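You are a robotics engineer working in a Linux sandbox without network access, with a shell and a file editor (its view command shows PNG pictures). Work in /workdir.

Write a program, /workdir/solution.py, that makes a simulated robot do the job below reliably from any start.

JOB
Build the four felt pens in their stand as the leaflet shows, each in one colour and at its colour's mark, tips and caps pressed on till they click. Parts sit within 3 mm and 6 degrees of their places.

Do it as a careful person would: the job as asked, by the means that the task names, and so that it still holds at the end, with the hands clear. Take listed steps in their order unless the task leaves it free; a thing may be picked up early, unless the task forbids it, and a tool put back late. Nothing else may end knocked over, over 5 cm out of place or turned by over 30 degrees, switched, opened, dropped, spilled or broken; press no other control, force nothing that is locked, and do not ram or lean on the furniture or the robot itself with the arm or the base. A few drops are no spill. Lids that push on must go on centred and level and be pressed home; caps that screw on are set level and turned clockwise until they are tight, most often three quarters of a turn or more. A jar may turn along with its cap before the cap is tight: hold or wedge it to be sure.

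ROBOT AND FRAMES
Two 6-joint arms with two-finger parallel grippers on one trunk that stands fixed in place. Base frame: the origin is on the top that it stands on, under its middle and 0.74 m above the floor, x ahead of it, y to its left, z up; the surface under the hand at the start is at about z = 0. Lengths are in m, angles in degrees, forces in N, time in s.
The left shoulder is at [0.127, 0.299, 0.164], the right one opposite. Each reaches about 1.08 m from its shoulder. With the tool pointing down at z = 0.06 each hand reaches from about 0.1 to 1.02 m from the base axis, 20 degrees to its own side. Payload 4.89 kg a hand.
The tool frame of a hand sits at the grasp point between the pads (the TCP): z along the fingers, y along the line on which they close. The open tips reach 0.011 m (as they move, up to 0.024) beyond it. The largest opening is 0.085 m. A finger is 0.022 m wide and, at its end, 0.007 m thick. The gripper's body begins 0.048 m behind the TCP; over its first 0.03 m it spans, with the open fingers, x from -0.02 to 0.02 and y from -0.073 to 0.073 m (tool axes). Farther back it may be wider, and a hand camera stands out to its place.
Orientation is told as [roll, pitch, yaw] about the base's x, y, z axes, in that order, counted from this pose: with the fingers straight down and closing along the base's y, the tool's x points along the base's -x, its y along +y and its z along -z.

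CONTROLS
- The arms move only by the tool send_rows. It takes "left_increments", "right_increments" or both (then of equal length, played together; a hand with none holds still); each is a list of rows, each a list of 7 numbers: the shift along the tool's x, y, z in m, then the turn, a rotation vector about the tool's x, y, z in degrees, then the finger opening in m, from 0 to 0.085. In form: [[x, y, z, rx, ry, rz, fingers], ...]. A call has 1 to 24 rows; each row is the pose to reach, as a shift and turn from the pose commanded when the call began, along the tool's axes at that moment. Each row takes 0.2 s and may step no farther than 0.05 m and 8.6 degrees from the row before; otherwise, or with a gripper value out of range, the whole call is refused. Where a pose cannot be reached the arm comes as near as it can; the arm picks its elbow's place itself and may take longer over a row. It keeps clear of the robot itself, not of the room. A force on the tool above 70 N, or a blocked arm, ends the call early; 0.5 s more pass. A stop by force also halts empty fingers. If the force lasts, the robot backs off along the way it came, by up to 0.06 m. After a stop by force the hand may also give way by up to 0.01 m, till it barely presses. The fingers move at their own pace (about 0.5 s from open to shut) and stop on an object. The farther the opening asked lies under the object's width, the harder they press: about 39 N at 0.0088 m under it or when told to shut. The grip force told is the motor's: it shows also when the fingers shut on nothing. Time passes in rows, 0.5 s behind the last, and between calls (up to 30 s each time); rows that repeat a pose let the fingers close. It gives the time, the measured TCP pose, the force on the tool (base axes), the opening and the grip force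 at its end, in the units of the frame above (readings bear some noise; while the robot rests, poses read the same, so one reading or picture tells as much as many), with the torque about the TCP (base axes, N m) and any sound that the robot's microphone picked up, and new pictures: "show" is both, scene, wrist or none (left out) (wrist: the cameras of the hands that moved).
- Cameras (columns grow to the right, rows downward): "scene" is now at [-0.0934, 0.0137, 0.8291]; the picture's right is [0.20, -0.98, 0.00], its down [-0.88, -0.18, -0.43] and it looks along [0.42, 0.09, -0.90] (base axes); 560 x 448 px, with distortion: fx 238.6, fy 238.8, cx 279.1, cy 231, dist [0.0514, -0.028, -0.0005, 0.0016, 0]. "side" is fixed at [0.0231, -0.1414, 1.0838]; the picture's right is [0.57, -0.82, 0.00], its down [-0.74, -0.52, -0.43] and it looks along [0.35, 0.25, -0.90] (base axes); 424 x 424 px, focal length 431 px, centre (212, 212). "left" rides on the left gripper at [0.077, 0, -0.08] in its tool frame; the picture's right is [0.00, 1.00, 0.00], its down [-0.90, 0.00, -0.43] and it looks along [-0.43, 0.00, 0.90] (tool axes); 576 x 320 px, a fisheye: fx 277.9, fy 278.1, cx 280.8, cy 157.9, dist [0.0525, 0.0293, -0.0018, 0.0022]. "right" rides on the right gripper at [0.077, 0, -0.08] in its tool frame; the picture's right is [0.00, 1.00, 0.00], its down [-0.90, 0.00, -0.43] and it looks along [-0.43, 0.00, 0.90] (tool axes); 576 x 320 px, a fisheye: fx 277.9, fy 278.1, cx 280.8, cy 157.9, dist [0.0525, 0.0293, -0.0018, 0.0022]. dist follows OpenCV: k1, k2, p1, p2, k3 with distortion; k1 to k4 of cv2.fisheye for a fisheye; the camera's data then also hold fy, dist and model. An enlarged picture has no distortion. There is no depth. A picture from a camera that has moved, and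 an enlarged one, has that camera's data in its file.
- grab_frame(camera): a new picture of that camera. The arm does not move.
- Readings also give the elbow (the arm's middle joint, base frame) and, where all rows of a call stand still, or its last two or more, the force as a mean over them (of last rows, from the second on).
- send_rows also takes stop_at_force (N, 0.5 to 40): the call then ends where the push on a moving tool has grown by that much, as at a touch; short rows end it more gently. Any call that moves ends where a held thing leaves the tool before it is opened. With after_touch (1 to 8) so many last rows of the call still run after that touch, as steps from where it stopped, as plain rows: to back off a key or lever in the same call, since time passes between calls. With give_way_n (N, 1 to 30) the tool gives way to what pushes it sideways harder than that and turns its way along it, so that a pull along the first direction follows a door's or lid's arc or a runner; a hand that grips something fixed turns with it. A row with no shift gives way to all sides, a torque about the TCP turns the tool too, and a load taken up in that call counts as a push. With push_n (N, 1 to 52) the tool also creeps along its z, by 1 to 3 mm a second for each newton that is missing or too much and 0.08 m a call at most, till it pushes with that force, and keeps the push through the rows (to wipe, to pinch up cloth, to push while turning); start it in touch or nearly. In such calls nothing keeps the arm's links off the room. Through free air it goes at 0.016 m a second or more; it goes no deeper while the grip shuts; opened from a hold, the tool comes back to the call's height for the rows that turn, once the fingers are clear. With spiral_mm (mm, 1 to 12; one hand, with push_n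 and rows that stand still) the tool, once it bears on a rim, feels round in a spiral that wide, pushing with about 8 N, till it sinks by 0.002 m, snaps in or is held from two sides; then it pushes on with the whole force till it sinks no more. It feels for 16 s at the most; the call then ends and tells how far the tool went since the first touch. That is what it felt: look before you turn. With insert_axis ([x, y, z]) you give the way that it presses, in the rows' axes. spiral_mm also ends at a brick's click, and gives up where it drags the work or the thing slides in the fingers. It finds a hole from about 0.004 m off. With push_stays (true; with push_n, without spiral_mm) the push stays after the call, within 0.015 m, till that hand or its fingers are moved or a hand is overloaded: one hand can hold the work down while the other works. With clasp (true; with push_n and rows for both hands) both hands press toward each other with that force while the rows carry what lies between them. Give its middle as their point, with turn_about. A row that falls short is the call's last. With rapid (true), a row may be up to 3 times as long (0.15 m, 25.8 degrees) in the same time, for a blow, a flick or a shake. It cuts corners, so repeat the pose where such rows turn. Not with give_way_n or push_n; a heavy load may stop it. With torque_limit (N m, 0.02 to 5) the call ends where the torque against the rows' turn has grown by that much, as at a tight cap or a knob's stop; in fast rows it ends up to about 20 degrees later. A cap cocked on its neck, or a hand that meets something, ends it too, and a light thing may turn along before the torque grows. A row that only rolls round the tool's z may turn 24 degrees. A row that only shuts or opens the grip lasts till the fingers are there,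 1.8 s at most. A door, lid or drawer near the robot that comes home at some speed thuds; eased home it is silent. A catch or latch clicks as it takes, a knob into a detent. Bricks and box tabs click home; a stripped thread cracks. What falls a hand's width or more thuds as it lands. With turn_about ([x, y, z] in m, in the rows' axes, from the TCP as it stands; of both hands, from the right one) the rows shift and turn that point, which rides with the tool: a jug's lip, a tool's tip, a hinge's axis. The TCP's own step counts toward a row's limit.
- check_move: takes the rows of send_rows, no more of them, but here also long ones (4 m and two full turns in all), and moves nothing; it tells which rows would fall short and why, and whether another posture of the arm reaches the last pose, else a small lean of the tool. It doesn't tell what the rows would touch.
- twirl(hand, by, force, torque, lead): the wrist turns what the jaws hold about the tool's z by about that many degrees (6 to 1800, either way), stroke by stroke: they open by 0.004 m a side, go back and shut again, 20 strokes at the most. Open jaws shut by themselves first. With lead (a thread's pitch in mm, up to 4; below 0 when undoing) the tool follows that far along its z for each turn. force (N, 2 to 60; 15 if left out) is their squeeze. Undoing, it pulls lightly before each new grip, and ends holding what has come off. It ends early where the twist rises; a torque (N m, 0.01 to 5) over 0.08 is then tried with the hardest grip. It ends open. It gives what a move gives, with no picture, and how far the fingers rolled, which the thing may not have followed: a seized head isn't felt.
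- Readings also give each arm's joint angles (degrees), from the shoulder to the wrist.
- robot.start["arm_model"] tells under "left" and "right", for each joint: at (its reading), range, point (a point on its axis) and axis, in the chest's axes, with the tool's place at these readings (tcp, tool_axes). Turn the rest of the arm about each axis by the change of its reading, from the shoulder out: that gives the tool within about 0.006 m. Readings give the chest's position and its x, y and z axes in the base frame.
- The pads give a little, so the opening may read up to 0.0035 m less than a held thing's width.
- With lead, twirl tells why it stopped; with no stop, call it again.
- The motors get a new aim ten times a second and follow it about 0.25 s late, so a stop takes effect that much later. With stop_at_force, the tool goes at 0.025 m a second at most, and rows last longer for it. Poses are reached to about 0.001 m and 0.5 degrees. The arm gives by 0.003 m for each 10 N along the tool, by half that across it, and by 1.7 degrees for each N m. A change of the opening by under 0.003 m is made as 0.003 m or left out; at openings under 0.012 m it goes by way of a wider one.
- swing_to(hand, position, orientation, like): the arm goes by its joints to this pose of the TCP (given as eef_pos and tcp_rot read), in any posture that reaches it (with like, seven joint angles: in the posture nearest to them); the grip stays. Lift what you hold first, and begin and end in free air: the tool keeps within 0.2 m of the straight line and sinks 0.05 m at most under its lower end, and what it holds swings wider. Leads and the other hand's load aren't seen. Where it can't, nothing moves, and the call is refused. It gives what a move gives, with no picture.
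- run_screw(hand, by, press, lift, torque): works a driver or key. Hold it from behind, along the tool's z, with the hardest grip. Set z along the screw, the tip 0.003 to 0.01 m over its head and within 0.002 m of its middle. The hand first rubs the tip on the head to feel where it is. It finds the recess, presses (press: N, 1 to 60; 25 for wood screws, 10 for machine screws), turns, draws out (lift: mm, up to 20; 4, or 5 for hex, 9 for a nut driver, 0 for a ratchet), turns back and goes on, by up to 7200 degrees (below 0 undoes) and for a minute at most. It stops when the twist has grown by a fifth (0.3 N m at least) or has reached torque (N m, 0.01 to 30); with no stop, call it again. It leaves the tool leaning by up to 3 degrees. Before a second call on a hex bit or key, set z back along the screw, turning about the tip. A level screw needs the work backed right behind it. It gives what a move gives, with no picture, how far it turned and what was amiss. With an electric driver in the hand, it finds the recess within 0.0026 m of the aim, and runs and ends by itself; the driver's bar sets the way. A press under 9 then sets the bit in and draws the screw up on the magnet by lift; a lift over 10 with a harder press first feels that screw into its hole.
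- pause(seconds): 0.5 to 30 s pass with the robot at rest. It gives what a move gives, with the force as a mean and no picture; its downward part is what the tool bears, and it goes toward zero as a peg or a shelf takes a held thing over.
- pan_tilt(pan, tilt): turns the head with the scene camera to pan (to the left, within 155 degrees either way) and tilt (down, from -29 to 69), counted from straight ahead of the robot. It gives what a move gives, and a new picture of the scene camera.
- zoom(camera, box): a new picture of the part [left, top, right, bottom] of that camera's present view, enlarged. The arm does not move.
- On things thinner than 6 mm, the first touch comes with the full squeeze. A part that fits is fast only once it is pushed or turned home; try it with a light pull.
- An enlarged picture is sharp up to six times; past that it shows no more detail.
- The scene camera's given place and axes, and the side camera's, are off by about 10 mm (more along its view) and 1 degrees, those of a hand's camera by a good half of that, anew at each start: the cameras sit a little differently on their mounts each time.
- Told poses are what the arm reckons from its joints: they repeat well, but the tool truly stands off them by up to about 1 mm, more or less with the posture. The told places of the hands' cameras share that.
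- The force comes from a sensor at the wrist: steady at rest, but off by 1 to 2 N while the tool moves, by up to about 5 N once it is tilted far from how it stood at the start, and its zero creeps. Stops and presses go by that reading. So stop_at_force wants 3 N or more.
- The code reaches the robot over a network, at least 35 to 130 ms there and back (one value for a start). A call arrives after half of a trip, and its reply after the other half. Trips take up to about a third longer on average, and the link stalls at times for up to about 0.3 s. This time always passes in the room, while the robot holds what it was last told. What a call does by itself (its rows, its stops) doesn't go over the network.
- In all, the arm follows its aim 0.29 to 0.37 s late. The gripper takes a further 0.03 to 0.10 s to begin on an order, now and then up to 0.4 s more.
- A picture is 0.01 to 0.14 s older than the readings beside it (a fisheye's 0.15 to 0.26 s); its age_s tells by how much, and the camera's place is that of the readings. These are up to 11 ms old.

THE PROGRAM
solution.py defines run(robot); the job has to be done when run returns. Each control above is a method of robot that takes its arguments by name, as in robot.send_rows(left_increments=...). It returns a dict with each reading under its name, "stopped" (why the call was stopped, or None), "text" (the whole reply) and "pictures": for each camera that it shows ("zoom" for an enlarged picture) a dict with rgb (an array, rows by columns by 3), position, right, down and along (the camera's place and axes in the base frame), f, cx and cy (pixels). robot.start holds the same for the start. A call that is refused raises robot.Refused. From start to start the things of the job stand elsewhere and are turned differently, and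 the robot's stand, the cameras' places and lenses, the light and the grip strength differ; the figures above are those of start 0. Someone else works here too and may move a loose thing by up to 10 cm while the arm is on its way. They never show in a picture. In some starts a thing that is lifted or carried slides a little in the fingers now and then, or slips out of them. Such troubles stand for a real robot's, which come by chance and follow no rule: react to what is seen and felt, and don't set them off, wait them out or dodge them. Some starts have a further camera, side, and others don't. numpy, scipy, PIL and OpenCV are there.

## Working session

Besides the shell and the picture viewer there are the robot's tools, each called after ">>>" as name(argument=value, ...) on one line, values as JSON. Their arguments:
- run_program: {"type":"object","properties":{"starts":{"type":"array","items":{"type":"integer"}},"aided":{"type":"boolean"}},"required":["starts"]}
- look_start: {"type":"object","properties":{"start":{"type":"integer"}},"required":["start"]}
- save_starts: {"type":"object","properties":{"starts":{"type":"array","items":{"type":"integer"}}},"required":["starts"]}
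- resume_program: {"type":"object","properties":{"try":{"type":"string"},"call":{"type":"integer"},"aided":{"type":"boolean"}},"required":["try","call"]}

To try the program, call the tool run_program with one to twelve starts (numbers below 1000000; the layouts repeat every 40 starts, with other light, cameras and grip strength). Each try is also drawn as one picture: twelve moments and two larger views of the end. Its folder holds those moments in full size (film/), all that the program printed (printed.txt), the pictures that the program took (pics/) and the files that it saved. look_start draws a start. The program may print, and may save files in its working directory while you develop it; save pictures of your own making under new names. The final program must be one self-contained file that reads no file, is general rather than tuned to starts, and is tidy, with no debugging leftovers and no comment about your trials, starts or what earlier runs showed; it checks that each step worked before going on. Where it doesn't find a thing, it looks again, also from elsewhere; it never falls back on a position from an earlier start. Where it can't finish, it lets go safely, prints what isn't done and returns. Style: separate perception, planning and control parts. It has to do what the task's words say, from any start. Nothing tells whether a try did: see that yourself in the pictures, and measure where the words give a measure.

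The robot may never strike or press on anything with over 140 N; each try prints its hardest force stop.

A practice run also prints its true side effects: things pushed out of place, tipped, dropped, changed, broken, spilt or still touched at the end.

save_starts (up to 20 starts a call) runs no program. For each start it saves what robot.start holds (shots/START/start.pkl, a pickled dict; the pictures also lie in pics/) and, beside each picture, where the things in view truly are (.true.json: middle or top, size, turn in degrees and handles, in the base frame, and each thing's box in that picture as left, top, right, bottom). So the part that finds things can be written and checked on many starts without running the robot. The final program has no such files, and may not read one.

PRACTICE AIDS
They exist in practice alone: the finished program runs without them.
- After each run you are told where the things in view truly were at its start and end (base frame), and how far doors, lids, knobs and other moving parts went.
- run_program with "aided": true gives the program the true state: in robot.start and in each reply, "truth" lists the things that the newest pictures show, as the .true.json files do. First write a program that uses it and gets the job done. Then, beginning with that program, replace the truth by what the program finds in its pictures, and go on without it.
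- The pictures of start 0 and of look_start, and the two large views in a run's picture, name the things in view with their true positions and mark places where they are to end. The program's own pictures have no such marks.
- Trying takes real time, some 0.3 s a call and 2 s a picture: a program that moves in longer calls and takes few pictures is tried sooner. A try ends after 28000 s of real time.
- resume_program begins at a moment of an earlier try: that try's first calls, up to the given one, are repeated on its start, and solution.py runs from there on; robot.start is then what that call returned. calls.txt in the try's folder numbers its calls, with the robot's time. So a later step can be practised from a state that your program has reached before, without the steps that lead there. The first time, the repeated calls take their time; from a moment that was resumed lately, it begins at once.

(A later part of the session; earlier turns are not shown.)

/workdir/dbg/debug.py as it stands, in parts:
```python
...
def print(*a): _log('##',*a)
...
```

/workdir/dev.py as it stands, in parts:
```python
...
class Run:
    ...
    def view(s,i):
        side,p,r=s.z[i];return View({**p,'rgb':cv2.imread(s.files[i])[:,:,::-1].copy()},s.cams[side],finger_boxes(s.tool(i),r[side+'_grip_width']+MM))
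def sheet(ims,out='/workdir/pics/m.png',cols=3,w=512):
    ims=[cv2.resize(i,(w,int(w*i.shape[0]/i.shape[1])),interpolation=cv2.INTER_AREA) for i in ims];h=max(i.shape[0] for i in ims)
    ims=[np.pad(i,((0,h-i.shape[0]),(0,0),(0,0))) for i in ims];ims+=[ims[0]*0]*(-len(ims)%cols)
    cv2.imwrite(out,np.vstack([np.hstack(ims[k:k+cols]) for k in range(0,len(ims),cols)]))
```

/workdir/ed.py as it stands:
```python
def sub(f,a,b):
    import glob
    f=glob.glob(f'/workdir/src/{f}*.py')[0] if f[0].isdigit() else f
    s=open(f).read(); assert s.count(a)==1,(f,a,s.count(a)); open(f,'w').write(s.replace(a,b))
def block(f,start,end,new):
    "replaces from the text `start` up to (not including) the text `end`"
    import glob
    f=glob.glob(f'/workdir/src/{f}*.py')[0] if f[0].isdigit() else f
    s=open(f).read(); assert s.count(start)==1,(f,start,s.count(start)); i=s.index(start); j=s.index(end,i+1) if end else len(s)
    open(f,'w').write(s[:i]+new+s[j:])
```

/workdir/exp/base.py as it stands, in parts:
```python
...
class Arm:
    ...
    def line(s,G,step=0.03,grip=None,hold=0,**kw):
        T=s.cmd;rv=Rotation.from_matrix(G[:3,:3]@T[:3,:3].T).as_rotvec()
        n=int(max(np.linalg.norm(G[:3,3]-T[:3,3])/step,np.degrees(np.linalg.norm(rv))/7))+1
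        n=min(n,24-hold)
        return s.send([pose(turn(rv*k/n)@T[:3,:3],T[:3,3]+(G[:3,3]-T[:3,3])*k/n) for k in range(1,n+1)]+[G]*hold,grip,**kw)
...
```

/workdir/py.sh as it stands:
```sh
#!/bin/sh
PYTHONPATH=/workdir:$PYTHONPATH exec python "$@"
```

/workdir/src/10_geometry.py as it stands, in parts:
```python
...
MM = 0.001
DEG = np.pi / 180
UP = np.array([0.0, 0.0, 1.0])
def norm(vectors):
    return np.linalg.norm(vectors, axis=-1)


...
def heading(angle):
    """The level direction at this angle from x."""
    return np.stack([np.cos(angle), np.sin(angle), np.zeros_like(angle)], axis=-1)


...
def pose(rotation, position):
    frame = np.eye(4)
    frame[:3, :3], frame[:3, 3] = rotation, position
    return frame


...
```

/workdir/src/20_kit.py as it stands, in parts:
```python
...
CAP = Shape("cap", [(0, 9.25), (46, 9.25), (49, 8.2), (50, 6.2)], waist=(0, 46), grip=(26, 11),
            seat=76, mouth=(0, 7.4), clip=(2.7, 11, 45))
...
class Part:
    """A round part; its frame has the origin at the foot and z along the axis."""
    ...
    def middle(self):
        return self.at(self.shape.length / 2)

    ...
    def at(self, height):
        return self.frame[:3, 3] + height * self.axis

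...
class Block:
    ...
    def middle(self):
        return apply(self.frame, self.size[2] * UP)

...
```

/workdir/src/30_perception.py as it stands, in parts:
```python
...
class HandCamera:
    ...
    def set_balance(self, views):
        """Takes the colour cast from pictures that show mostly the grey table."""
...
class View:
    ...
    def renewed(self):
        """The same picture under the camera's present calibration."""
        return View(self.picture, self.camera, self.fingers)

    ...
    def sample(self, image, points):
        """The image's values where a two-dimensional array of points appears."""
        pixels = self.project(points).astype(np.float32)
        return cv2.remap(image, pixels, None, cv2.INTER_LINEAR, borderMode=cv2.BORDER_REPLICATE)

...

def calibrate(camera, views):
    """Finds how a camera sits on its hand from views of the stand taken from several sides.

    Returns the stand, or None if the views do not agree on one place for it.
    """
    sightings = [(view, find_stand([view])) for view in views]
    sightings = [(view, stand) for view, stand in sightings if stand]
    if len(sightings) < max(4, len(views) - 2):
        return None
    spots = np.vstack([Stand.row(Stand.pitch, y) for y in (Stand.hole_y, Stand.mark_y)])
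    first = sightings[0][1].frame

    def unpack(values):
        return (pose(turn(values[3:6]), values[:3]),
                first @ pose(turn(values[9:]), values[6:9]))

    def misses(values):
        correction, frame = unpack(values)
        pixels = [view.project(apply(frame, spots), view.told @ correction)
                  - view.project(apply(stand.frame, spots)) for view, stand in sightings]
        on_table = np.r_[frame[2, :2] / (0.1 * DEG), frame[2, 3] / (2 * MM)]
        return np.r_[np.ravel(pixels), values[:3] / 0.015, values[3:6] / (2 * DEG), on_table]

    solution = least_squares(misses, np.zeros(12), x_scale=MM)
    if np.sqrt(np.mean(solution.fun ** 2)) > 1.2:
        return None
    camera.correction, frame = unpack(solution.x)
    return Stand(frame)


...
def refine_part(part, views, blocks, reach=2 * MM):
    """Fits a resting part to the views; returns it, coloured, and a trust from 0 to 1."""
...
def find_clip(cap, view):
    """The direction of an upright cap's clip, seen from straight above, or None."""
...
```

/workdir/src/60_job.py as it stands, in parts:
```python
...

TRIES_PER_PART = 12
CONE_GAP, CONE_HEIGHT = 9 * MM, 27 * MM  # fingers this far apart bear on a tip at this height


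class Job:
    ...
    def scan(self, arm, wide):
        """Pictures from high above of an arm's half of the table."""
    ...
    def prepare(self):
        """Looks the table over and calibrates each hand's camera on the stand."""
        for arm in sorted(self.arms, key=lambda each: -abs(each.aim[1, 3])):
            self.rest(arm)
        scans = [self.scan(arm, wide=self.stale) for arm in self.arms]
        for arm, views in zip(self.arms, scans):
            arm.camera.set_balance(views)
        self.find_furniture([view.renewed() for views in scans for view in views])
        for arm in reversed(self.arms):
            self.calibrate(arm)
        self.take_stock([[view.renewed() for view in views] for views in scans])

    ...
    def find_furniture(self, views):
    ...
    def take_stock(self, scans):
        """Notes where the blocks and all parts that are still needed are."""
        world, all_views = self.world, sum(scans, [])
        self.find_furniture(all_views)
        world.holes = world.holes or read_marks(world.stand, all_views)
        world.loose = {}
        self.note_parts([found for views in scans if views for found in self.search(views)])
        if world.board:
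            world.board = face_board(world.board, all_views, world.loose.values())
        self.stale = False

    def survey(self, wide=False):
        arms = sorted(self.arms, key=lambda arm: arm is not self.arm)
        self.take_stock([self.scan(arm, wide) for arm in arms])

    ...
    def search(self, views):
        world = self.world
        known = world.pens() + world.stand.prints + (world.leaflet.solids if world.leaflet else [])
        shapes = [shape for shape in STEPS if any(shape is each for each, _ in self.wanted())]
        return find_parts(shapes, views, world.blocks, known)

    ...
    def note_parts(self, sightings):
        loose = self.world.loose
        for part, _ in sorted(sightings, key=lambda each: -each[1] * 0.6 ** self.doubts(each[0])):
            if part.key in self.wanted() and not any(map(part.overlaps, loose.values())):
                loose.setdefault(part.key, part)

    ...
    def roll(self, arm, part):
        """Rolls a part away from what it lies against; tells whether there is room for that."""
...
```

```bash
cd /workdir && cat exp/mock.py exp/w.py; cat dbg/debug.py; cat build.sh lg.sh; ps aux | grep mock | head
```

```text
"planner test on random layouts with a purely kinematic arm: mock.py SEED0 SEED1"
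import sys;sys.path.insert(0,'/workdir/exp')
from w import *
class MArm(Arm):
    def __init__(s,side): s.side=side;s.base=BASE[side];s.aim=rest_posture(s.base).frame;s.opening=.085;s.load=None;s.clicks=0;s.w=None
    frame=property(lambda s:s.aim);force=property(lambda s:np.zeros(3))
    width=property(lambda s:s.opening or s.w or 0)
    def can_follow(s,fr): return all(Posture.holding(s.base,f).ease>-.003 for f in fr)
    def follow(s,fr,**k):
        s.aim=fr[-1];return True
    def settle(s): pass
    def sound_out(s,f,F): s.aim=f;return 0
    def press(s,floor,u): s.aim=shifted(s.aim,(floor+MM-s.aim[2,3])*UP)
class MJob(Job):
    def __init__(s,w): s.arms=[MArm(k) for k in BASE];s.arm=s.arms[0];s.world=w;s.ev=[];s.lost={};s.mistakes=[]
    def confirm(s,a,p): return np.zeros(3)
    def pick(s,a,p,gs):
        def tap():
            for g in gs: a.w=g.width;yield g
        r=Job.pick(s,a,p,tap())
        if r: s.ev.append(a.side[0].upper()+('e' if a.w>.04 else ''))
        return r
    def lay_down(s,a): Job.lay_down(s,a);s.ev.append('lay')
    def roll(s,a,p):
        a.w=0;r=Job.roll(s,a,p)
        if r: s.ev.append('roll')
        return r
    def line_up(s,a): return shifted(a.aim,-(entry_depth(a.load.shape)+HOVER)*UP),s.world.seated(*a.load.key)
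def layout(seed):
    g=np.random.default_rng(seed);bx=g.choice([315,315,315,265]);by=g.choice([-155,-205,-255])
    while 1:
        w=world((bx-20+g.uniform(-40,40),by+285+g.uniform(-50,50),g.uniform(-180,180)),(bx-10,by+530,90),(bx,by,-90),(bx+200,by+260+g.uniform(-60,60),g.uniform(-6,6)))
        rim=apply(w.stand.frame,w.stand.outline(UP)[0])*[1,1,0]
        if min(b.solids[0].distance(rim).min() for b in (w.rack,w.board,w.leaflet))>.02: break
    w.holes=dict(zip(COLOURS,g.permutation(4)))
    for shape in (TIP,CAP):
        for k,c in enumerate(g.permutation(COLOURS)):
            c=str(c);home=(w.board.holes if shape is TIP else w.board.pegs)[k]
            while 1:
                if g.random()<.05: p=Part(shape,c,pose(np.eye(3),home-shape.sunk*UP));ok=all(s.distance(p.middle)>.012 for q in w.loose.values() for s in q.solids)
                else:
                    xy=home*1e3+([g.uniform(-100,-38),g.uniform(-30,30),0] if shape is TIP else [g.uniform(-40,85),g.uniform(-35,35),0])
                    p=lying(shape,c,*xy[:2],g.uniform(-180,180),1e3*(shape.radius+ground_height(xy*MM,w.blocks)))
                    ok=Space(BASE['left'],w.solids()).part_room(moved(p,pose(np.eye(3),2*MM*UP)))>0 and norm((p.middle-BASE['right'])[:2])>.15
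                if ok: break
            w.loose[p.key]=p
    return w
if __name__=='__main__':
  for seed in range(int(sys.argv[1]),int(sys.argv[2])):
    w=layout(seed);j=MJob(w);t0=time.time();out=[]
    for shape in (TIP,CAP):
        todo=list(COLOURS);again=True
        while todo:
            c=todo.pop(0);j.ev=[];p=w.loose[shape,c]
            try:
                for n in range(5):
                    j.take(w.loose[shape,c])
                    for a in j.arms:
                        if a.load: j.fit(a)
                    if shape in w.built[c]: break
                else: raise Setback('loop')
                out.append(''.join(j.ev))
            except Setback as e:
                if again and todo and not any(a.load for a in j.arms): todo.append(c);again=False;out.append('later');continue
                out.append(f"FAIL({''.join(j.ev)} {e} {p.middle*1e3} {bearing(p.axis)/DEG:.0f} board {w.board.middle[:2]*1e3})");w.place(p.key)
                for a in j.arms: a.load=None
    print(seed,f'{time.time()-t0:.0f}s',*out,flush=True)
from dev import *
BASE={'left':np.array([.06,.42,.1639]),'right':np.array([.06,-.42,.1639])}
def lying(shape,col,x,y,yaw,z=None):
    ax=heading(yaw*DEG);m=np.array([x*MM,y*MM,shape.radius if z is None else z*MM])
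    return Part(shape,col,pose(swing(UP,ax),m-ax*shape.length/2))
def at(kind,x,y,yaw): return kind(pose(turn(yaw*DEG*UP),[x*MM,y*MM,0]))
def world(stand,rack,board,leaf,*parts):
    w=World();w.stand,w.rack,w.board,w.leaflet=at(Stand,*stand),at(Rack,*rack),at(Board,*board),at(Leaflet,*leaf)
    w.holes=dict(zip(COLOURS,range(4)));w.loose={p.key:p for p in parts}
    for c in COLOURS: w.built[c]=[BARREL,CORE]
    return w
def space(w,side,but=None): return Space(BASE[side],w.solids(but)+rest_posture(BASE['left' if side=='right' else 'right']).solids)
def why(sp,frame,opening):
    p=Posture.holding(sp.base,frame);pts,rooms=hand_skin(round(opening,3));pts=apply(frame,pts)
    if p.ease<0: return f'ease{p.ease*1e3:.0f}'
    arm=np.vstack([p.wrist_points,p.upper_rods[3].spine(.04)])
    o=[((s.distance(q)-r).min(),n,type(s).__name__,np.round(s.centre*1e3)) for s in sp.solids for n,q,r in(('hand',pts,rooms),('arm',arm,.055),('sh',p.upper_rods[1].spine(.03),.065))]
    d,*rest=min(o,key=lambda e:e[0]);return f'{d*1e3:.1f} {rest[0]} {rest[1]}{rest[2]}'


# ---- DEBUG (not part of the final program)
import pickle as _pk, traceback as _tb, time as _time, builtins as _bi
_LOG=[];_REC=[];_T=[0.0];_NZ=[0];_JOB=[None]
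def _f(v,k=1e3,n=1): return '['+' '.join(f'{x*k:.{n}f}' for x in np.ravel(v))+']'
def _log(*a): _LOG.append(f'{_T[0]:.0f}s c{len(_REC)} z{_NZ[0]-1} '+' '.join(map(str,a)))
def print(*a): _log('##',*a)
def _p(p): return f'{p} {_f(p.middle)} yaw {bearing(p.axis)/DEG:.0f} pitch {np.arcsin(np.clip(p.axis[2],-1,1))/DEG:.1f}'
class _Robot:
    def __init__(s,r): s.r=r;s.start=r.start;s.Refused=r.Refused
    def __getattr__(s,name):
        def f(**kw):
            try: rep=getattr(s.r,name)(**kw)
            except s.Refused as e:
                _REC.append((name,kw,str(e)));_log('REFUSED',name,e);raise
            _REC.append((name,kw,{**rep,'pictures':{k:{a:b for a,b in v.items() if a!='rgb'} for k,v in rep['pictures'].items()}}))
            _T[0]=rep.get('t',_T[0]);_NZ[0]+=name=='zoom'
            if name=='check_move' and 'short' in rep['text']: _log('  check:',rep['text'][:150])
            if rep['stopped']: _log('  stop:',rep['stopped'][:110])
            if 'out of reach' in rep['text']: _log('  OUT OF REACH')
            if 'leant' in rep['text'] or 'struck' in rep['text']: _log('## LEANT',[l for l in rep['text'].split('\n') if 'leant' in l or 'struck' in l])
            if 'heard' in rep: _log('  heard:',rep['heard'])
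            return rep
        return f
def _wrap(owner,name,after=None,before=None):
    get=(lambda n:owner[n]) if isinstance(owner,dict) else (lambda n:getattr(owner,n))
    try: old=get(name)
    except (KeyError,AttributeError): return
    def new(*a,**k):
        if before: before(*a,**k)
        r=old(*a,**k)
        if after: after(r,*a,**k)
        return r
    owner.__setitem__(name,new) if isinstance(owner,dict) else setattr(owner,name,new)
_G=globals();_LAST={}
_wrap(_G,'fit_outline',lambda r,t,*a,**k:_LAST.__setitem__(type(t).__name__,(r[1],r[0].middle-t.middle,r[0])))
_wrap(_G,'refine_part',lambda r,t,v,*a,**k:_LAST.__setitem__('refine',r))
_wrap(_G,'calibrate',lambda r,c,v:_log('calib',len(v),r and _f(r.middle),_f(c.correction[:3,3]),_f(turn_vector(c.correction[:3,:3]),1/DEG,2)))
_wrap(_G,'find_parts',lambda r,*a,**k:_log('  seen',' '.join(f'{p.colour[:3]}-{p.shape.name[:3]}:{t:.2f}' for p,t in r)))
_wrap(_G,'fit_held',lambda r,p,v,t:_log('  held',f'{r[1]:.2f}','foot',_f((r[0].at(0)-p.at(0))@t[:3,:3]),'tilt',_f(np.cross(p.axis,r[0].axis)@t[:3,:3],1/DEG)))
_wrap(_G,'find_clip',lambda r,c,v:_log('  clip',r and round(wrap(r-bearing(_JOB[0].world.stand.frame[:3,0]))/DEG,1),_p(c),f"{_LAST['refine'][1]:.2f}"))
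def _stock(r,j,s):
    w=j.world;_log('stock',*[f'{type(b).__name__} {_f(b.frame[:3,3])} {bearing(b.frame[:3,0])/DEG:.1f}' for b in (*w.blocks,w.leaflet) if b],'missing',[f'{c} {s.name}' for s,c in j.wanted() if (s,c) not in w.loose])
_wrap(Job,'take_stock',_stock)
_wrap(Job,'inspect',lambda r,j,p:_log('inspect',_p(r),'moved',_f(r.middle-p.middle)))
_wrap(Job,'confirm',lambda r,j,a,p:_log('  confirm',a.side,p,_f(r),f"{_LAST['refine'][1]:.2f}",'tilt',round(np.arccos(min(1,-a.aim[2,2]))/DEG),'open',_f(a.opening)))
_wrap(Job,'pick',lambda r,j,a,p,g:_log('pick',r,a.side,p,'w',_f(a.width),a.load and _f(a.load.at(0))+_f(a.load.axis,1,2)))
_wrap(Job,'lay_down',lambda r,j,a:_log('laid',_f(a.aim[:3,3])))
_wrap(Job,'roll',lambda r,j,a,p:_log('roll',r,p))
_wrap(Job,'find_seat',lambda r,j,v,s,c,*a:_log('  seat',_f(r.at(0)),'stand',f"{_LAST['Stand'][0]:.2f}",_f(_LAST['Stand'][1]),*(() if s is BARREL else ('pen',f"{_LAST['Part'][0]:.2f}",_f(_LAST['Part'][1])))))
_wrap(Job,'insert',lambda r,j,a,h,s:_log('insert',r,s,'off',_f((a.frame-h)[:3,3]),'F',_f(a.force,1)))
def _press(r,a,floor,un):
    R=[x[2] for x in _REC[_LAST['n']:] if x[0]=='send_rows']
    _log('  press',a.clicks,f'zero {un:.1f}',' '.join(f"{(x[a.side+'_eef_pos'][2]-floor)*1e3:.1f}/{x[a.side+'_force'][2]:.0f}" for x in R))
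_wrap(Arm,'press',_press,lambda *a:_LAST.__setitem__('n',len(_REC)))
_wrap(Arm,'sound_out',lambda r,a,f,F:_log('  gap',_f(r),'F',_f(a.force,1),'stand',f"{_LAST['Stand'][0]:.2f}",_f(_LAST['Stand'][1])))
_wrap(Job,'secure',lambda r,j,a,s,c:_log('DONE',c,s.name,a.clicks))
_wrap(Job,'recover',None,lambda j,*a:_log('  last fits',{k:round(v[0],2) for k,v in _LAST.items() if k not in('n','refine')},'refine' in _LAST and _p(_LAST['refine'][0])+f" {_LAST['refine'][1]:.2f}"))
_wrap(Job,'__init__',lambda r,j,rb:_JOB.__setitem__(0,j))
_run=run
def run(robot):
    t0=_time.process_time()
    try: _run(_Robot(robot))
    except Exception: _log('## CRASH',_tb.format_exc()[-700:])
    if type(robot).__name__!='Replay':
        open('log.txt','w').write('\n'.join(_LOG)+'\n');_pk.dump((robot.start,_REC),open('rec.pkl','wb'))
        L=[l.replace('## ','').replace('Looking again, since ','') for l in _LOG if '##' in l]
        _bi.print(' | '.join(L[:5]+L[5:][-1:]),f'({len(L)-1} setbacks, cpu {_time.process_time()-t0:.0f})')
#!/bin/sh
# build.sh [final]: joins src/*.py (plus the debug hooks unless "final") into solution.py
cd /workdir
if [ "$1" = final ]; then cat src/*.py > solution.py; else cat src/*.py dbg/debug.py $1 > solution.py; fi
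python -c "import ast;ast.parse(open('solution.py').read())" && python solution.py && wc -l solution.py
#!/bin/sh
# lg.sh RUN FROM TO [WIDTH]: log lines between two sim times
awk -v a=$2 -v b=$3 '{t=$1+0} t>=a && t<=b' /workdir/runs/$1/log.txt | grep -v 'heard: snap' | sed 's/stopped in row \([0-9]*\) (\(.\)[a-z]* hand): the force on the tool changed.*/row \1 \2 touch/; s/ Rack .*missing/ missing/' | cut -c1-${4:-170}
agent     5079  0.0  0.0   7696  3212 ?        S    13:52   0:00 timeout 1500 ./py.sh exp/mock.py 24 130
agent     5316  0.0  0.0   4320  2616 ?        S    14:00   0:00 grep mock
```

```bash
cd /workdir && ls runs | tail -12; cat exp/t24.py; cat dev.py; cat exp/z.py; grep -n "clip" runs/019*12*/log.txt | cut -c1-170
```

```text
016_start0
017_start0
018_start1
018_start4
018_start9
019_start0
019_start10
019_start12
019_start2
019_start5
019_start7
020_start7
from dev import *
for run in sys.argv[1:]:
    R=Run(run);o=[]
    for l in open(f'runs/{run}/log.txt'):
        if '  clip ' not in l: continue
        z=int(l.split()[2][1:]);m=np.array(re.findall(r'\[(.*?)\]',l)[0].split(),float)*MM;view=R.view(z)
        cap=Part(CAP,'',pose(np.eye(3),m-.025*UP))
        angles = np.arange(360) * DEG
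        radii = CAP.radius + np.linspace(0.35, 0.75, 4)[:, None, None] * CAP.clip
        ring = view.sample(view.shades, cap.at(0.9 * CAP.length) + radii * heading(angles)).mean(0)
        mo=lambda a,b: np.mean([np.roll(ring, -k, axis=0) for k in range(a, b + 1)], axis=0)
        h,b,a=mo(-9,9),mo(-19,-11),mo(11,19);s=norm(h-b)+norm(h-a)-norm(b-a);k=s.argmax()
        o.append(f"{l.split()[5][::2][:2]}{float(l.split()[4].replace('None','999')):.0f}:{s.max():.1f}/{np.roll(s,-k)[35:-35].max():.1f}")
    print(run,*o)
import glob,json,pickle,sys,time,types
import numpy as np,cv2
S=types.ModuleType('S');sys.modules['S']=S
for f in sorted(glob.glob('/workdir/src/*.py')): exec(compile(open(f).read(),f,'exec'),S.__dict__)
globals().update({k:v for k,v in S.__dict__.items() if not k.startswith('__')})
np.set_printoptions(precision=1,suppress=True,linewidth=170)
def pic(f):
    p=json.load(open(f.replace('.png','.json')));p['rgb']=cv2.imread(f)[:,:,::-1].copy();return p
def zooms(run): return sorted(glob.glob(f'/workdir/runs/{run}/pics/*zoom.png'),key=lambda f:int(f.split('/')[-1].split('_')[0]))
def truth(st):
    seen={}
    for f in glob.glob(f'/workdir/shots/{st%40}/pics/*.true.json'):
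        for t in json.load(open(f))['things']: seen[(t['name'],tuple(t['centre']))]=t
    return list(seen.values())
def draw(view,things,out=None,scale=1,screens=()):
    im=cv2.resize(np.clip(view.raw[...,::-1],0,255).astype(np.uint8),None,fx=scale,fy=scale,interpolation=cv2.INTER_CUBIC)
    for t in things:
        if t is None: continue
        p,_=t.outline(local(t.frame,view.eye));p=apply(t.frame,p);p=p[view.sees(p,screens)]
        for u in (view.project(p)+.5)*scale-.5: cv2.circle(im,(int(round(u[0])),int(round(u[1]))),0,(255,0,255),-1)
    if out: cv2.imwrite(out,im)
    return im
import re
class Run:
    "views of a logged run under its calibration"
    def __init__(s,name):
        s.name=name;s.start,s.rec=pickle.load(open(f'/workdir/runs/{name}/rec.pkl','rb'));s.files=zooms(name)
        s.cams={k:HandCamera(s.start['pictures'][k]) for k in('left','right')};s.z=[];last={}
        for n,kw,r in s.rec:
            if isinstance(r,str): continue
            if n=='zoom': s.z.append((kw['camera'],r['pictures']['zoom'],last))
            elif 't' in r: last=r
        L=[l for l in open(f'/workdir/runs/{name}/log.txt') if ' calib ' in l and 'None' not in l]
        for l in L:
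            side=s.z[int(l.split()[2][1:])][0]
            _,t,r=[np.array(x.split(),float) for x in re.findall(r'\[(.*?)\]',l)];s.cams[side].correction=pose(turn(r*DEG),t*MM)
        for k,c in s.cams.items(): c.set_balance([s.view(i) for i in range(8) if s.z[i][0]==k])
    def tool(s,i):
        side,p,r=s.z[i];return pose(Rotation.from_euler('xyz',r[side+'_tcp_rot'],degrees=True).as_matrix()@FINGERS_DOWN,r[side+'_eef_pos'])
    def view(s,i):
        side,p,r=s.z[i];return View({**p,'rgb':cv2.imread(s.files[i])[:,:,::-1].copy()},s.cams[side],finger_boxes(s.tool(i),r[side+'_grip_width']+MM))
def sheet(ims,out='/workdir/pics/m.png',cols=3,w=512):
    ims=[cv2.resize(i,(w,int(w*i.shape[0]/i.shape[1])),interpolation=cv2.INTER_AREA) for i in ims];h=max(i.shape[0] for i in ims)
    ims=[np.pad(i,((0,h-i.shape[0]),(0,0),(0,0))) for i in ims];ims+=[ims[0]*0]*(-len(ims)%cols)
    cv2.imwrite(out,np.vstack([np.hstack(ims[k:k+cols]) for k in range(0,len(ims),cols)]))
from dev import *
ims=[]
for a in sys.argv[1:]:
    if '_' in a: R=Run(a)
    else: ims.append(draw(R.view(int(a)),[]))
sheet(ims,cols=min(3,len(ims)) if len(ims)!=4 else 2,w=448)
260:2102s c1310 z239   clip 4.1 red cap [268.8 95.2 103.8] yaw 154 pitch 90.0 0.84
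261:2120s c1322 z240   clip 143.0 red cap [268.8 94.8 105.3] yaw -101 pitch 89.9 0.93
262:2145s c1335 z241   clip -142.0 red cap [268.5 94.1 104.9] yaw -97 pitch 89.9 0.96
263:2164s c1347 z242   clip -1.0 red cap [268.2 94.9 104.5] yaw 88 pitch 90.0 0.84
268:2197s c1372 z244   clip 147.1 red cap [269.2 94.5 104.9] yaw -96 pitch 90.0 0.95
269:2220s c1385 z245   clip -142.0 red cap [269.0 93.8 104.7] yaw -90 pitch 89.9 0.96
270:2241s c1397 z246   clip -1.0 red cap [268.5 95.2 104.0] yaw -67 pitch 90.0 0.84
278:2279s c1421 z249   clip 155.0 blue cap [175.6 49.1 105.6] yaw -52 pitch 89.9 0.98
279:2303s c1434 z250   clip 16.0 blue cap [175.7 48.6 105.5] yaw -61 pitch 89.9 0.93
280:2317s c1445 z251   clip 0.0 blue cap [175.9 48.6 105.3] yaw -72 pitch 89.9 0.95
285:2343s c1468 z253   clip -0.0 blue cap [175.9 49.0 104.9] yaw -57 pitch 89.9 0.95
292:2377s c1490 z256   clip 141.0 black cap [222.6 71.4 105.1] yaw -74 pitch 89.9 0.98
293:2401s c1503 z257   clip 2.0 black cap [221.9 71.1 104.8] yaw -76 pitch 89.9 0.96
298:2430s c1528 z259   clip 2.0 black cap [222.7 71.6 104.8] yaw -77 pitch 89.9 0.96
```

```bash
cd /workdir && ./py.sh exp/z.py 019_start12 239 240 241 242 251 257; ./py.sh exp/t24.py 019_start0 019_start2 019_start5 019_start7 019_start10 019_start12
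```

```text
019_start0 rd-178:6.4/1.0 rd-34:6.2/1.0 rd-0:7.3/3.3 rd0:6.2/1.2 bu-70:10.2/0.7 bu-1:10.0/1.9 bu-1:9.0/0.8 ba3:8.1/1.7 ba1:8.7/2.5 ba2:6.8/0.6
019_start2 rd999:4.5/0.6 rd172:5.4/1.9 rd999:4.2/1.7 rd32:4.6/0.4 rd-2:5.6/0.5 rd-0:7.3/0.4 ge100:8.4/0.8 ge-0:6.2/0.7 ge0:7.0/0.4 bu-175:10.9/1.7 bu-34:12.0/1.4 bu-0:10.2/0.5 bu-0:11.3/0.4 ba110:7.2/2.0 ba-0:4.0/0.4 ba-0:4.5/0.4
019_start5 rd74:6.6/0.8 rd2:5.5/0.3 rd2:5.6/0.2 bu-165:10.6/1.6 bu-24:10.9/1.5 bu-0:10.1/0.7 bu-1:9.9/0.6 ba131:10.4/2.4 ba-2:3.0/0.7 ba-1:3.2/0.5
019_start7 rd164:8.4/1.4 rd999:4.3/1.7 rd24:6.6/1.0 rd-0:9.3/2.5 rd-0:7.1/1.3 bu178:11.0/2.2 bu40:8.2/0.3 bu0:10.4/2.2 bu0:10.9/1.9 ba179:12.3/2.5 ba40:2.2/0.2 ba1:8.6/2.2 ba1:9.0/1.0
019_start10 ge-115:9.9/1.9 ge1:8.7/1.1 ge1:8.4/1.6 ba-162:9.5/1.6 ba-21:4.6/1.1 ba1:8.1/1.3 ba2:6.9/1.3
019_start12 rd4:8.4/2.0 rd143:3.6/2.2 rd-142:5.8/2.5 rd-1:6.4/1.0 rd147:3.7/2.8 rd-142:5.8/2.5 rd-1:6.6/0.9 bu155:9.1/0.5 bu16:7.0/1.6 bu0:7.8/1.3 bu-0:7.3/2.1 ba141:3.2/0.7 ba2:4.1/1.9 ba2:4.0/2.0
```

View /workdir/pics/m.png

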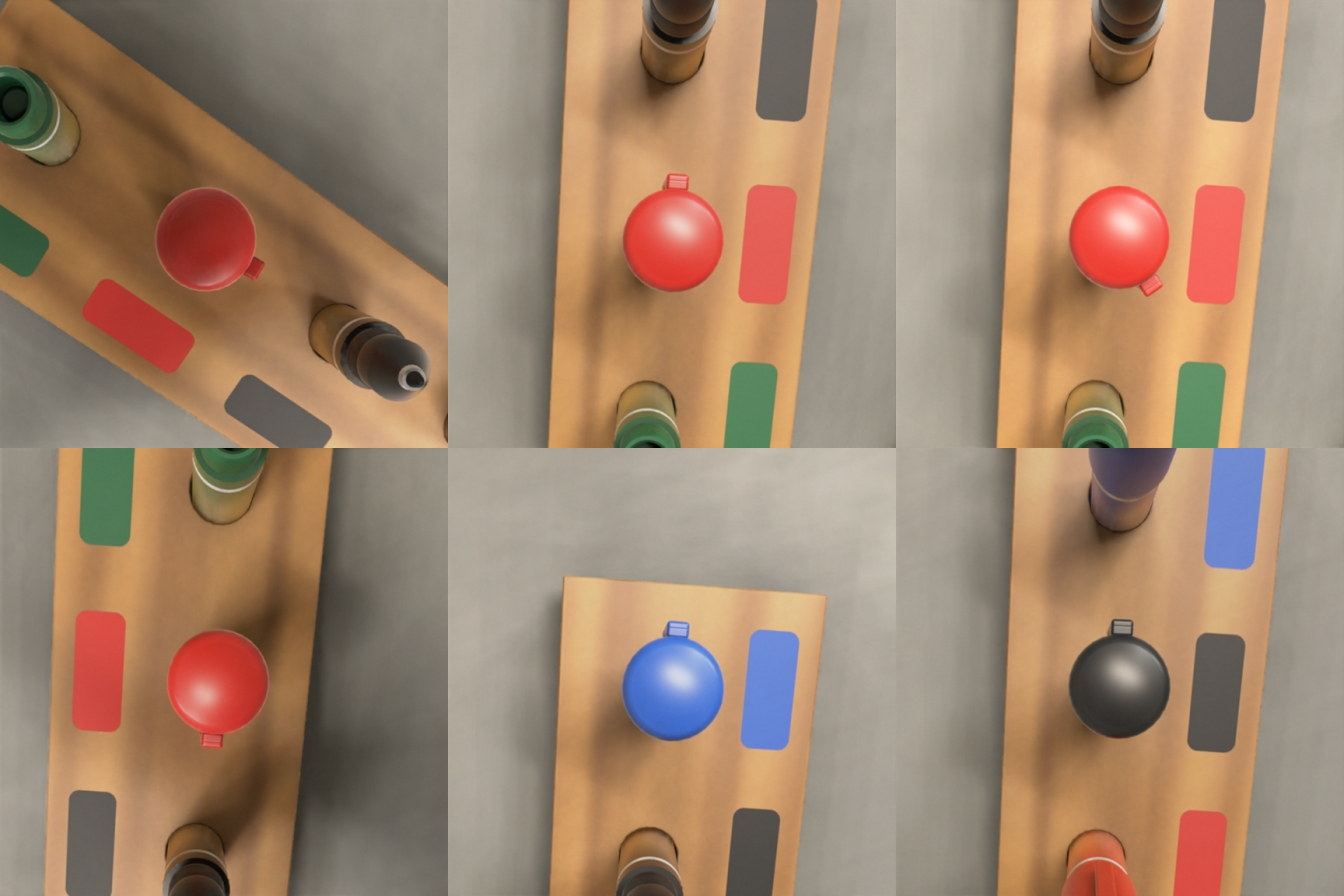

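```bash
cd /workdir && cat > exp/t24.py <<'E'
from dev import *
def scores2(cap,view):
    angles = np.arange(360) * DEG
    out, side = heading(angles), heading(angles + np.pi / 2)
    def patch(radii, offsets):
        return np.mean([view.sample(view.shades, (cap.at(0.9 * CAP.length) + (CAP.radius + r * MM) * out + o * MM * side)[None])[0] for r in radii for o in offsets], axis=0)
    flank=(1,1.5,2)
    pairs=[(patch(flank,[s*1.0,s*1.4]),patch(flank,[s*2.6,s*3.1])) for s in (-1,1)]+[(patch((1.5,2),(-1,0,1)),patch((3.5,4),(-1,0,1)))]
    c=[norm(a-b) for a,b in pairs]
    return np.prod(c,axis=0)**(1/3)
for run in sys.argv[1:]:
    R=Run(run);o=[]
    for l in open(f'runs/{run}/log.txt'):
        if '  clip ' not in l: continue
        z=int(l.split()[2][1:]);m=np.array(re.findall(r'\[(.*?)\]',l)[0].split(),float)*MM;view=R.view(z)
        cap=Part(CAP,'',pose(np.eye(3),m-.025*UP))
        cap,_=refine_part(cap,[view],[])
        angles = np.arange(360) * DEG
        radii = CAP.radius + np.linspace(0.35, 0.75, 4)[:, None, None] * CAP.clip
        ring = view.sample(view.shades, cap.at(0.9 * CAP.length) + radii * heading(angles)).mean(0)
        mo=lambda a,b: np.mean([np.roll(ring, -k, axis=0) for k in range(a, b + 1)], axis=0)
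        h,b,a=mo(-9,9),mo(-19,-11),mo(11,19);s=norm(h-b)+norm(h-a)-norm(b-a);k=s.argmax()
        s2=scores2(cap,view);k2=s2.argmax()
        o.append(f"{l.split()[5][::2][:2]}:{s.max():.1f}/{np.roll(s,-k)[35:-35].max():.1f}|{s2.max():.1f}/{np.roll(s2,-k2)[35:-35].max():.1f}|{(k2-k+180)%360-180}")
    print(run,*o)
E
./py.sh exp/t24.py 019_start0 019_start2 019_start5 019_start7 019_start10 019_start12
```

```text
019_start0 rd:6.4/1.0|4.2/1.0|-2 rd:5.9/1.0|3.8/0.9|1 rd:7.3/3.2|4.4/1.4|2 rd:6.3/1.1|4.1/0.9|2 bu:9.9/0.7|5.6/0.8|2 bu:10.0/2.0|6.0/1.2|0 bu:9.1/0.8|6.3/0.8|0 ba:8.1/1.7|4.7/1.1|2 ba:8.6/2.5|5.5/1.2|0 ba:6.8/0.6|5.0/0.8|1
019_start2 rd:4.5/0.6|3.8/0.9|-2 rd:5.4/2.0|4.4/1.4|-2 rd:4.1/1.8|4.1/0.9|1 rd:4.6/0.4|4.5/1.0|-2 rd:5.7/0.6|4.4/0.7|2 rd:7.2/0.4|4.4/0.8|0 ge:8.4/0.8|5.1/1.1|-1 ge:6.3/0.6|4.2/1.0|2 ge:7.1/0.4|4.1/1.1|2 bu:11.1/1.7|6.2/1.0|-1 bu:12.0/1.3|6.5/0.7|0 bu:10.3/0.5|6.3/0.6|0 bu:11.3/0.4|6.2/0.5|0 ba:7.2/2.0|4.7/1.0|-2 ba:3.9/0.4|2.6/0.5|3 ba:4.5/0.4|2.9/0.5|3
019_start5 rd:6.7/0.7|4.3/0.8|-2 rd:5.6/0.3|4.4/0.6|1 rd:5.5/0.2|4.3/0.7|2 bu:10.5/1.6|6.5/0.6|1 bu:10.7/1.4|6.2/0.7|-1 bu:10.1/0.7|6.5/0.5|1 bu:9.8/0.6|6.1/0.6|0 ba:10.5/2.4|5.8/1.1|-2 ba:3.0/0.7|2.6/0.5|6 ba:3.3/0.5|2.9/0.4|-1
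019_start7 rd:8.3/1.4|5.1/1.0|-2 rd:4.4/1.7|4.1/1.0|-2 rd:6.6/1.0|4.9/0.8|1 rd:9.2/2.5|5.2/1.7|2 rd:7.1/1.2|4.4/0.9|2 bu:11.4/2.2|6.4/1.1|-1 bu:8.4/0.3|6.4/1.0|-1 bu:10.4/2.1|6.7/1.1|1 bu:11.0/1.8|6.8/1.0|1 ba:12.4/2.5|7.0/1.4|-2 ba:2.2/0.2|3.0/0.9|-3 ba:8.7/2.2|5.7/0.9|1 ba:9.0/1.0|5.8/0.9|1
019_start10 ge:9.9/1.8|6.1/0.9|-1 ge:8.6/1.0|5.1/0.8|2 ge:8.5/1.5|5.2/0.9|2 ba:9.7/1.7|5.7/1.1|-1 ba:4.6/1.1|2.9/0.9|2 ba:8.3/1.3|5.1/1.1|2 ba:6.7/1.3|4.8/0.9|1
019_start12 rd:8.4/2.0|5.1/1.1|2 rd:3.9/2.2|2.8/1.3|4 rd:5.8/2.6|3.8/1.3|-2 rd:6.4/1.0|3.8/1.2|0 rd:3.7/2.8|2.8/1.5|4 rd:5.8/2.4|3.8/1.2|-2 rd:6.5/0.9|3.8/1.2|0 bu:9.2/0.5|6.8/0.9|0 bu:7.2/1.6|4.8/1.0|1 bu:8.0/1.3|5.0/1.0|1 bu:7.4/2.1|4.7/1.2|1 ba:3.3/0.7|2.4/0.6|4 ba:4.0/1.8|3.3/1.1|4 ba:3.7/2.0|3.2/1.1|3
```

```bash
cd /workdir && ls runs/019_start5 | head; cat > exp/t25.py <<'E'
from dev import *
def scores2(cap,view):
    angles = np.arange(360) * DEG
    out, side = heading(angles), heading(angles + np.pi / 2)
    def patch(radii, offsets):
        return np.mean([view.sample(view.shades, (cap.at(0.88 * CAP.length) + (CAP.radius + r * MM) * out + o * MM * side)[None])[0] for r in radii for o in offsets], axis=0)
    flank=(0.8,1.3,1.8,2.3)
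    pairs=[(patch(flank,[s*1.4,s*1.7]),patch(flank,[s*2.3,s*2.6])) for s in (-1,1)]+[(patch((1.5,2),(-1,0,1)),patch((3.5,4),(-1,0,1)))]
    c=[norm(a-b) for a,b in pairs]
    return np.prod(c,axis=0)**(1/3)
ims=[]
for run in sys.argv[1:]:
    R=Run(run);o=[]
    for l in open(f'runs/{run}/log.txt'):
        if '  clip ' not in l: continue
        z=int(l.split()[2][1:]);m=np.array(re.findall(r'\[(.*?)\]',l)[0].split(),float)*MM;view=R.view(z)
        cap=Part(CAP,'',pose(np.eye(3),m-.025*UP))
        cap,_=refine_part(cap,[view],[])
        k=round((find_clip(cap,view) or 0)/DEG)
        s2=scores2(cap,view);k2=s2.argmax();d=(k2-k+180)%360-180
        o.append(f"{l.split()[5][::2][:2]}:{s2.max():.1f}/{np.roll(s2,-k2)[35:-35].max():.1f}|{d}")
        if abs(d)>=3 or (abs(d)==2 and len(ims)<3):
            a=k2*DEG;u,v=np.meshgrid(np.linspace(-6,6,300),np.linspace(17,5,300))
            P=cap.at(.88*CAP.length)+(v[...,None]*heading(a)+u[...,None]*heading(a+np.pi/2))*MM
            im=np.clip(view.sample(view.raw,P)[...,::-1],0,255).astype(np.uint8).copy()
            for x in (-2,2): cv2.line(im,(int((x+6)*25),0),(int((x+6)*25),120),(255,0,255))
            cv2.putText(im,str(d),(5,20),0,.7,(0,0,0),2);ims.append(im)
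    print(run,*o)
sheet(ims[:12],cols=4,w=300)
E
./py.sh exp/t25.py 019_start0 019_start2 019_start5 019_start7 019_start10 019_start12
```

```text
calls.txt
film
film.png
log.txt
pics
printed.txt
rec.pkl
solution.py
019_start0 rd:4.0/0.7|0 rd:3.8/0.6|0 rd:4.2/1.0|0 rd:4.1/0.7|0 bu:5.6/0.6|0 bu:5.7/0.8|-1 bu:6.1/0.6|0 ba:4.8/0.7|0 ba:4.9/0.8|-1 ba:4.9/0.5|-1
019_start2 rd:3.7/0.7|-1 rd:4.3/1.0|-1 rd:4.0/0.6|0 rd:4.3/0.6|-1 rd:4.2/0.5|1 rd:4.2/0.5|1 ge:4.9/0.7|1 ge:3.9/0.7|1 ge:3.9/0.8|0 bu:6.0/0.7|0 bu:6.0/0.5|0 bu:5.9/0.4|0 bu:5.9/0.3|0 ba:4.5/0.7|1 ba:2.7/0.4|1 ba:2.9/0.3|1
019_start5 rd:4.2/0.5|0 rd:4.1/0.4|0 rd:4.1/0.4|0 bu:6.1/0.5|0 bu:5.7/0.5|0 bu:6.0/0.3|0 bu:5.8/0.4|-1 ba:5.7/0.8|0 ba:2.7/0.3|2 ba:3.0/0.3|1
019_start7 rd:4.8/0.7|-1 rd:4.0/0.7|0 rd:5.0/0.5|-1 rd:5.0/1.2|0 rd:4.4/0.6|0 bu:6.4/0.8|0 bu:6.0/0.7|-1 bu:6.6/0.7|0 bu:6.7/0.7|0 ba:6.8/1.0|0 ba:2.9/0.6|-1 ba:5.8/0.6|-1 ba:5.9/0.6|-1
019_start10 ge:5.7/0.6|0 ge:5.1/0.5|0 ge:5.0/0.6|0 ba:5.3/0.8|0 ba:2.9/0.6|0 ba:5.3/0.7|0 ba:4.6/0.6|-1
019_start12 rd:4.7/0.8|0 rd:2.9/0.8|0 rd:3.8/0.9|0 rd:3.6/0.8|0 rd:3.0/1.0|0 rd:3.8/0.8|0 rd:3.6/0.8|0 bu:6.1/0.6|0 bu:4.8/0.7|-1 bu:5.0/0.7|0 bu:4.7/0.8|-1 ba:2.5/0.4|0 ba:3.2/0.8|2 ba:3.0/0.8|2
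```

View /workdir/pics/m.png

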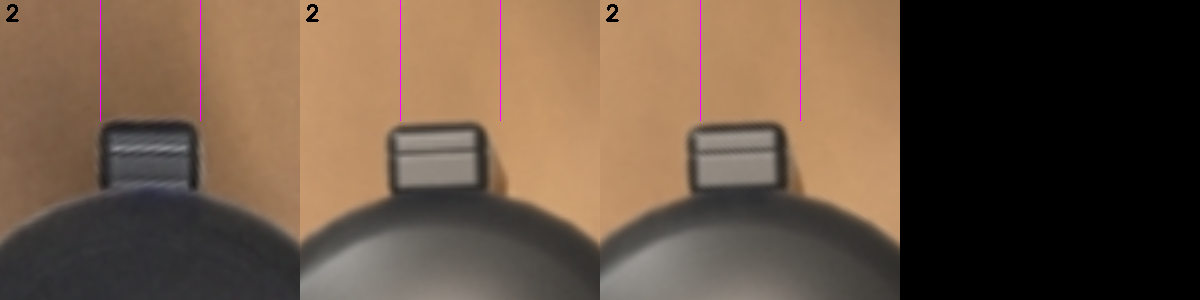

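```bash
cd /workdir && python - <<'E'
s=open('exp/t25.py').read()
a=s.index('def scores2');b=s.index('ims=[]')
s=s[:a]+'''def scores2(cap,view):
    angles = np.arange(360) * DEG

    def ring(*shares):
        radii = CAP.radius + CAP.clip * np.array(shares)[:, None, None]
        return view.sample(view.shades, cap.at(0.88 * CAP.length) + radii * heading(angles)).mean(0)

    inner, outer = ring(0.35, 0.5, 0.65, 0.8), ring(1.3, 1.5)
    slope = np.roll(inner, -2, axis=0) - np.roll(inner, 2, axis=0)
    flanks = -sum(np.roll(slope, k, axis=0) * np.roll(slope, -k, axis=0) for k in range(7, 14))
    end = norm(sum(np.roll(inner - outer, k, axis=0) for k in range(-8, 9))) / 17
    return np.cbrt(np.maximum(flanks.sum(1), 0) * end)
'''+s[b:]
s=s.replace("abs(d)>=3 or (abs(d)==2 and len(ims)<3)","abs(d)>=2 or s2.max()<3")
open('exp/t25.py','w').write(s)
E
./py.sh exp/t25.py 019_start0 019_start2 019_start5 019_start7 019_start10 019_start12
```

```text
019_start0 rd:5.9/1.0|0 rd:6.1/0.8|-1 rd:5.8/1.6|0 rd:5.8/0.9|-1 bu:8.5/0.8|0 bu:8.0/1.3|-1 bu:8.7/0.8|0 ba:6.8/0.8|0 ba:6.9/1.2|-1 ba:7.1/0.8|-1
019_start2 rd:6.4/0.7|0 rd:6.0/1.6|0 rd:6.1/1.0|0 rd:6.2/0.5|0 rd:6.1/0.5|0 rd:6.3/0.4|0 ge:7.0/0.7|1 ge:6.0/0.6|0 ge:6.2/0.5|0 bu:9.0/1.1|0 bu:9.0/0.9|0 bu:8.5/0.5|0 bu:8.7/0.5|0 ba:7.2/1.1|1 ba:4.5/0.4|1 ba:4.9/0.4|1
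019_start5 rd:6.3/0.5|1 rd:6.5/0.4|0 rd:6.5/0.5|0 bu:8.9/0.7|0 bu:8.2/0.9|0 bu:8.8/0.6|0 bu:8.5/0.3|-1 ba:8.7/1.3|0 ba:4.9/0.5|2 ba:5.0/0.5|1
019_start7 rd:6.6/1.2|0 rd:6.3/0.7|0 rd:7.6/0.9|-1 rd:7.0/1.9|0 rd:6.2/0.7|-1 bu:9.3/1.3|0 bu:8.5/0.3|0 bu:9.7/1.2|0 bu:9.7/1.2|0 ba:9.8/1.6|0 ba:4.7/0.2|-1 ba:9.0/1.1|-1 ba:8.9/0.6|-1
019_start10 ge:7.8/1.2|0 ge:7.8/0.8|0 ge:7.7/1.0|0 ba:7.5/1.1|0 ba:4.9/1.0|0 ba:8.5/1.0|0 ba:7.5/0.7|-1
019_start12 rd:6.6/1.2|0 rd:5.6/1.4|0 rd:5.0/1.6|1 rd:5.9/0.8|0 rd:5.5/1.7|-1 rd:4.9/1.4|1 rd:5.7/0.8|0 bu:9.2/0.4|0 bu:7.6/1.1|-1 bu:8.1/0.9|-1 bu:7.9/1.4|-1 ba:4.8/0.5|0 ba:6.2/1.3|-1 ba:6.2/1.3|-1
```

View /workdir/pics/m.png

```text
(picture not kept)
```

```bash
cd /workdir && cat ed.py && grep -n "def find_clip" -A16 src/30_perception.py | head -24; tail -n +52 /tmp/m1 | grep FAIL | cut -c1-260; wc -l /tmp/m1
```

```text
def sub(f,a,b):
    import glob
    f=glob.glob(f'/workdir/src/{f}*.py')[0] if f[0].isdigit() else f
    s=open(f).read(); assert s.count(a)==1,(f,a,s.count(a)); open(f,'w').write(s.replace(a,b))
def block(f,start,end,new):
    "replaces from the text `start` up to (not including) the text `end`"
    import glob
    f=glob.glob(f'/workdir/src/{f}*.py')[0] if f[0].isdigit() else f
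    s=open(f).read(); assert s.count(start)==1,(f,start,s.count(start)); i=s.index(start); j=s.index(end,i+1) if end else len(s)
    open(f,'w').write(s[:i]+new+s[j:])
476:def find_clip(cap, view):
477-    """The direction of an upright cap's clip, seen from straight above, or None."""
478-    angles = np.arange(360) * DEG
479-    radii = CAP.radius + np.linspace(0.35, 0.75, 4)[:, None, None] * CAP.clip
480-    ring = view.sample(view.shades, cap.at(0.9 * CAP.length) + radii * heading(angles)).mean(0)
481-
482-    def mean_over(first, last):
483-        return np.mean([np.roll(ring, -k, axis=0) for k in range(first, last + 1)], axis=0)
484-
485-    here, before, after = mean_over(-9, 9), mean_over(-19, -11), mean_over(11, 19)
486-    scores = norm(here - before) + norm(here - after) - norm(before - after)
487-    return angles[scores.argmax()] if scores.max() > 2 else None
488-
489-
490-def find_parts(shapes, views, blocks, known=()):
491-    """Searches the views for parts that lie about or stand in a holder, the surest first.
492-
122 7s rollL L R FAIL( there is no room to take the black tip [ 186.  -337.6    6.7] -52 board [ 265. -255.]) L R R R
106 /tmp/m1
```

```bash
cd /workdir && python - <<'E'
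from ed import *
block('30','def find_clip','def find_parts','''def find_clip(cap, view):
    """The direction of an upright cap's clip, seen from straight above, or None.

    The clip shows as two flanks that mirror each other, and an outer end.
    """
    angles = np.arange(360) * DEG

    def ring(*shares):
        radii = CAP.radius + CAP.clip * np.array(shares)[:, None, None]
        return view.sample(view.shades, cap.at(0.88 * CAP.length) + radii * heading(angles)).mean(0)

    inner, outer = ring(0.35, 0.5, 0.65, 0.8), ring(1.3, 1.5)
    slope = np.roll(inner, -2, axis=0) - np.roll(inner, 2, axis=0)
    flanks = -sum(np.roll(slope, k, axis=0) * np.roll(slope, -k, axis=0) for k in range(7, 14))
    end = norm(np.mean([np.roll(inner - outer, k, axis=0) for k in range(-8, 9)], axis=0))
    scores = np.cbrt(flanks.sum(1) * end)
    return angles[scores.argmax()] if scores.max() > 2.5 else None


''')
sub('60','''        self.note_parts([found for views in scans if views for found in self.search(views)])
''','''        self.note_parts([(part, trust) for arm, views in scans.items() if views
                         for part, trust in self.search(views)
                         if part.middle[1] * np.sign(arm.base[1]) > -SHARED_STRIP])
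''')
sub('60','''        """Notes where the blocks and all parts that are still needed are."""
        world, all_views = self.world, sum(scans, [])''','''        """Notes, from each arm's views, where the blocks and the parts still needed are."""
        world, all_views = self.world, sum(scans.values(), [])''')
sub('60',"self.take_stock([self.scan(arm, wide) for arm in arms])","self.take_stock({arm: self.scan(arm, wide) for arm in arms})")
block('60',"        scans = [self.scan(arm, wide=self.stale)","    def calibrate",'''        scans = {arm: self.scan(arm, wide=self.stale) for arm in self.arms}
        for arm, views in scans.items():
            arm.camera.set_balance(views)
        self.find_furniture([view.renewed() for views in scans.values() for view in views])
        for arm in reversed(self.arms):
            self.calibrate(arm)
        self.take_stock({arm: [view.renewed() for view in views] for arm, views in scans.items()})

''')
sub('60','TRIES_PER_PART = 12\n','TRIES_PER_PART = 12\nSHARED_STRIP = 0.07  # how far beyond the middle of the table an arm\'s survey is trusted\n')
E
grep -h -A1 "  gap" runs/019*/log.txt | grep -v '^--' | cut -c1-100 | awk '/gap/{g=$5; next} {print g, $4,$5,$6,$7,$8,$9,$10,$11,$12,$13,$14,$15}' | grep -v "barrel\|core" | head -30
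```

```text
[0.9] heard: snap          
[0.8] heard: snap          
[0.9] heard: snap          
[-4.7] ## Looking again, since the green tip is not in its place.
[-5.5] ## Looking again, since the green tip is not in its place.
[1.2] heard: snap          
[0.7] heard: snap          
[-4.8] ## Looking again, since the green tip is not in its place.
[1.7] heard: snap          
[2.4] heard: snap          
[2.2] heard: snap          
[1.3] heard: snap          
[1.5] heard: snap          
[1.7] heard: snap          
[1.3] heard: snap          
[1.8] heard: snap          
[0.4] roll True black tip        
[-0.2] roll True black tip        
[1.3] heard: snap          
[2.0] heard: snap          
[1.0] heard: snap          
[-0.4] roll True black tip        
[0.2] roll True black tip        
[1.1] heard: snap          
[1.5] heard: snap          
[1.0] heard: snap          
```

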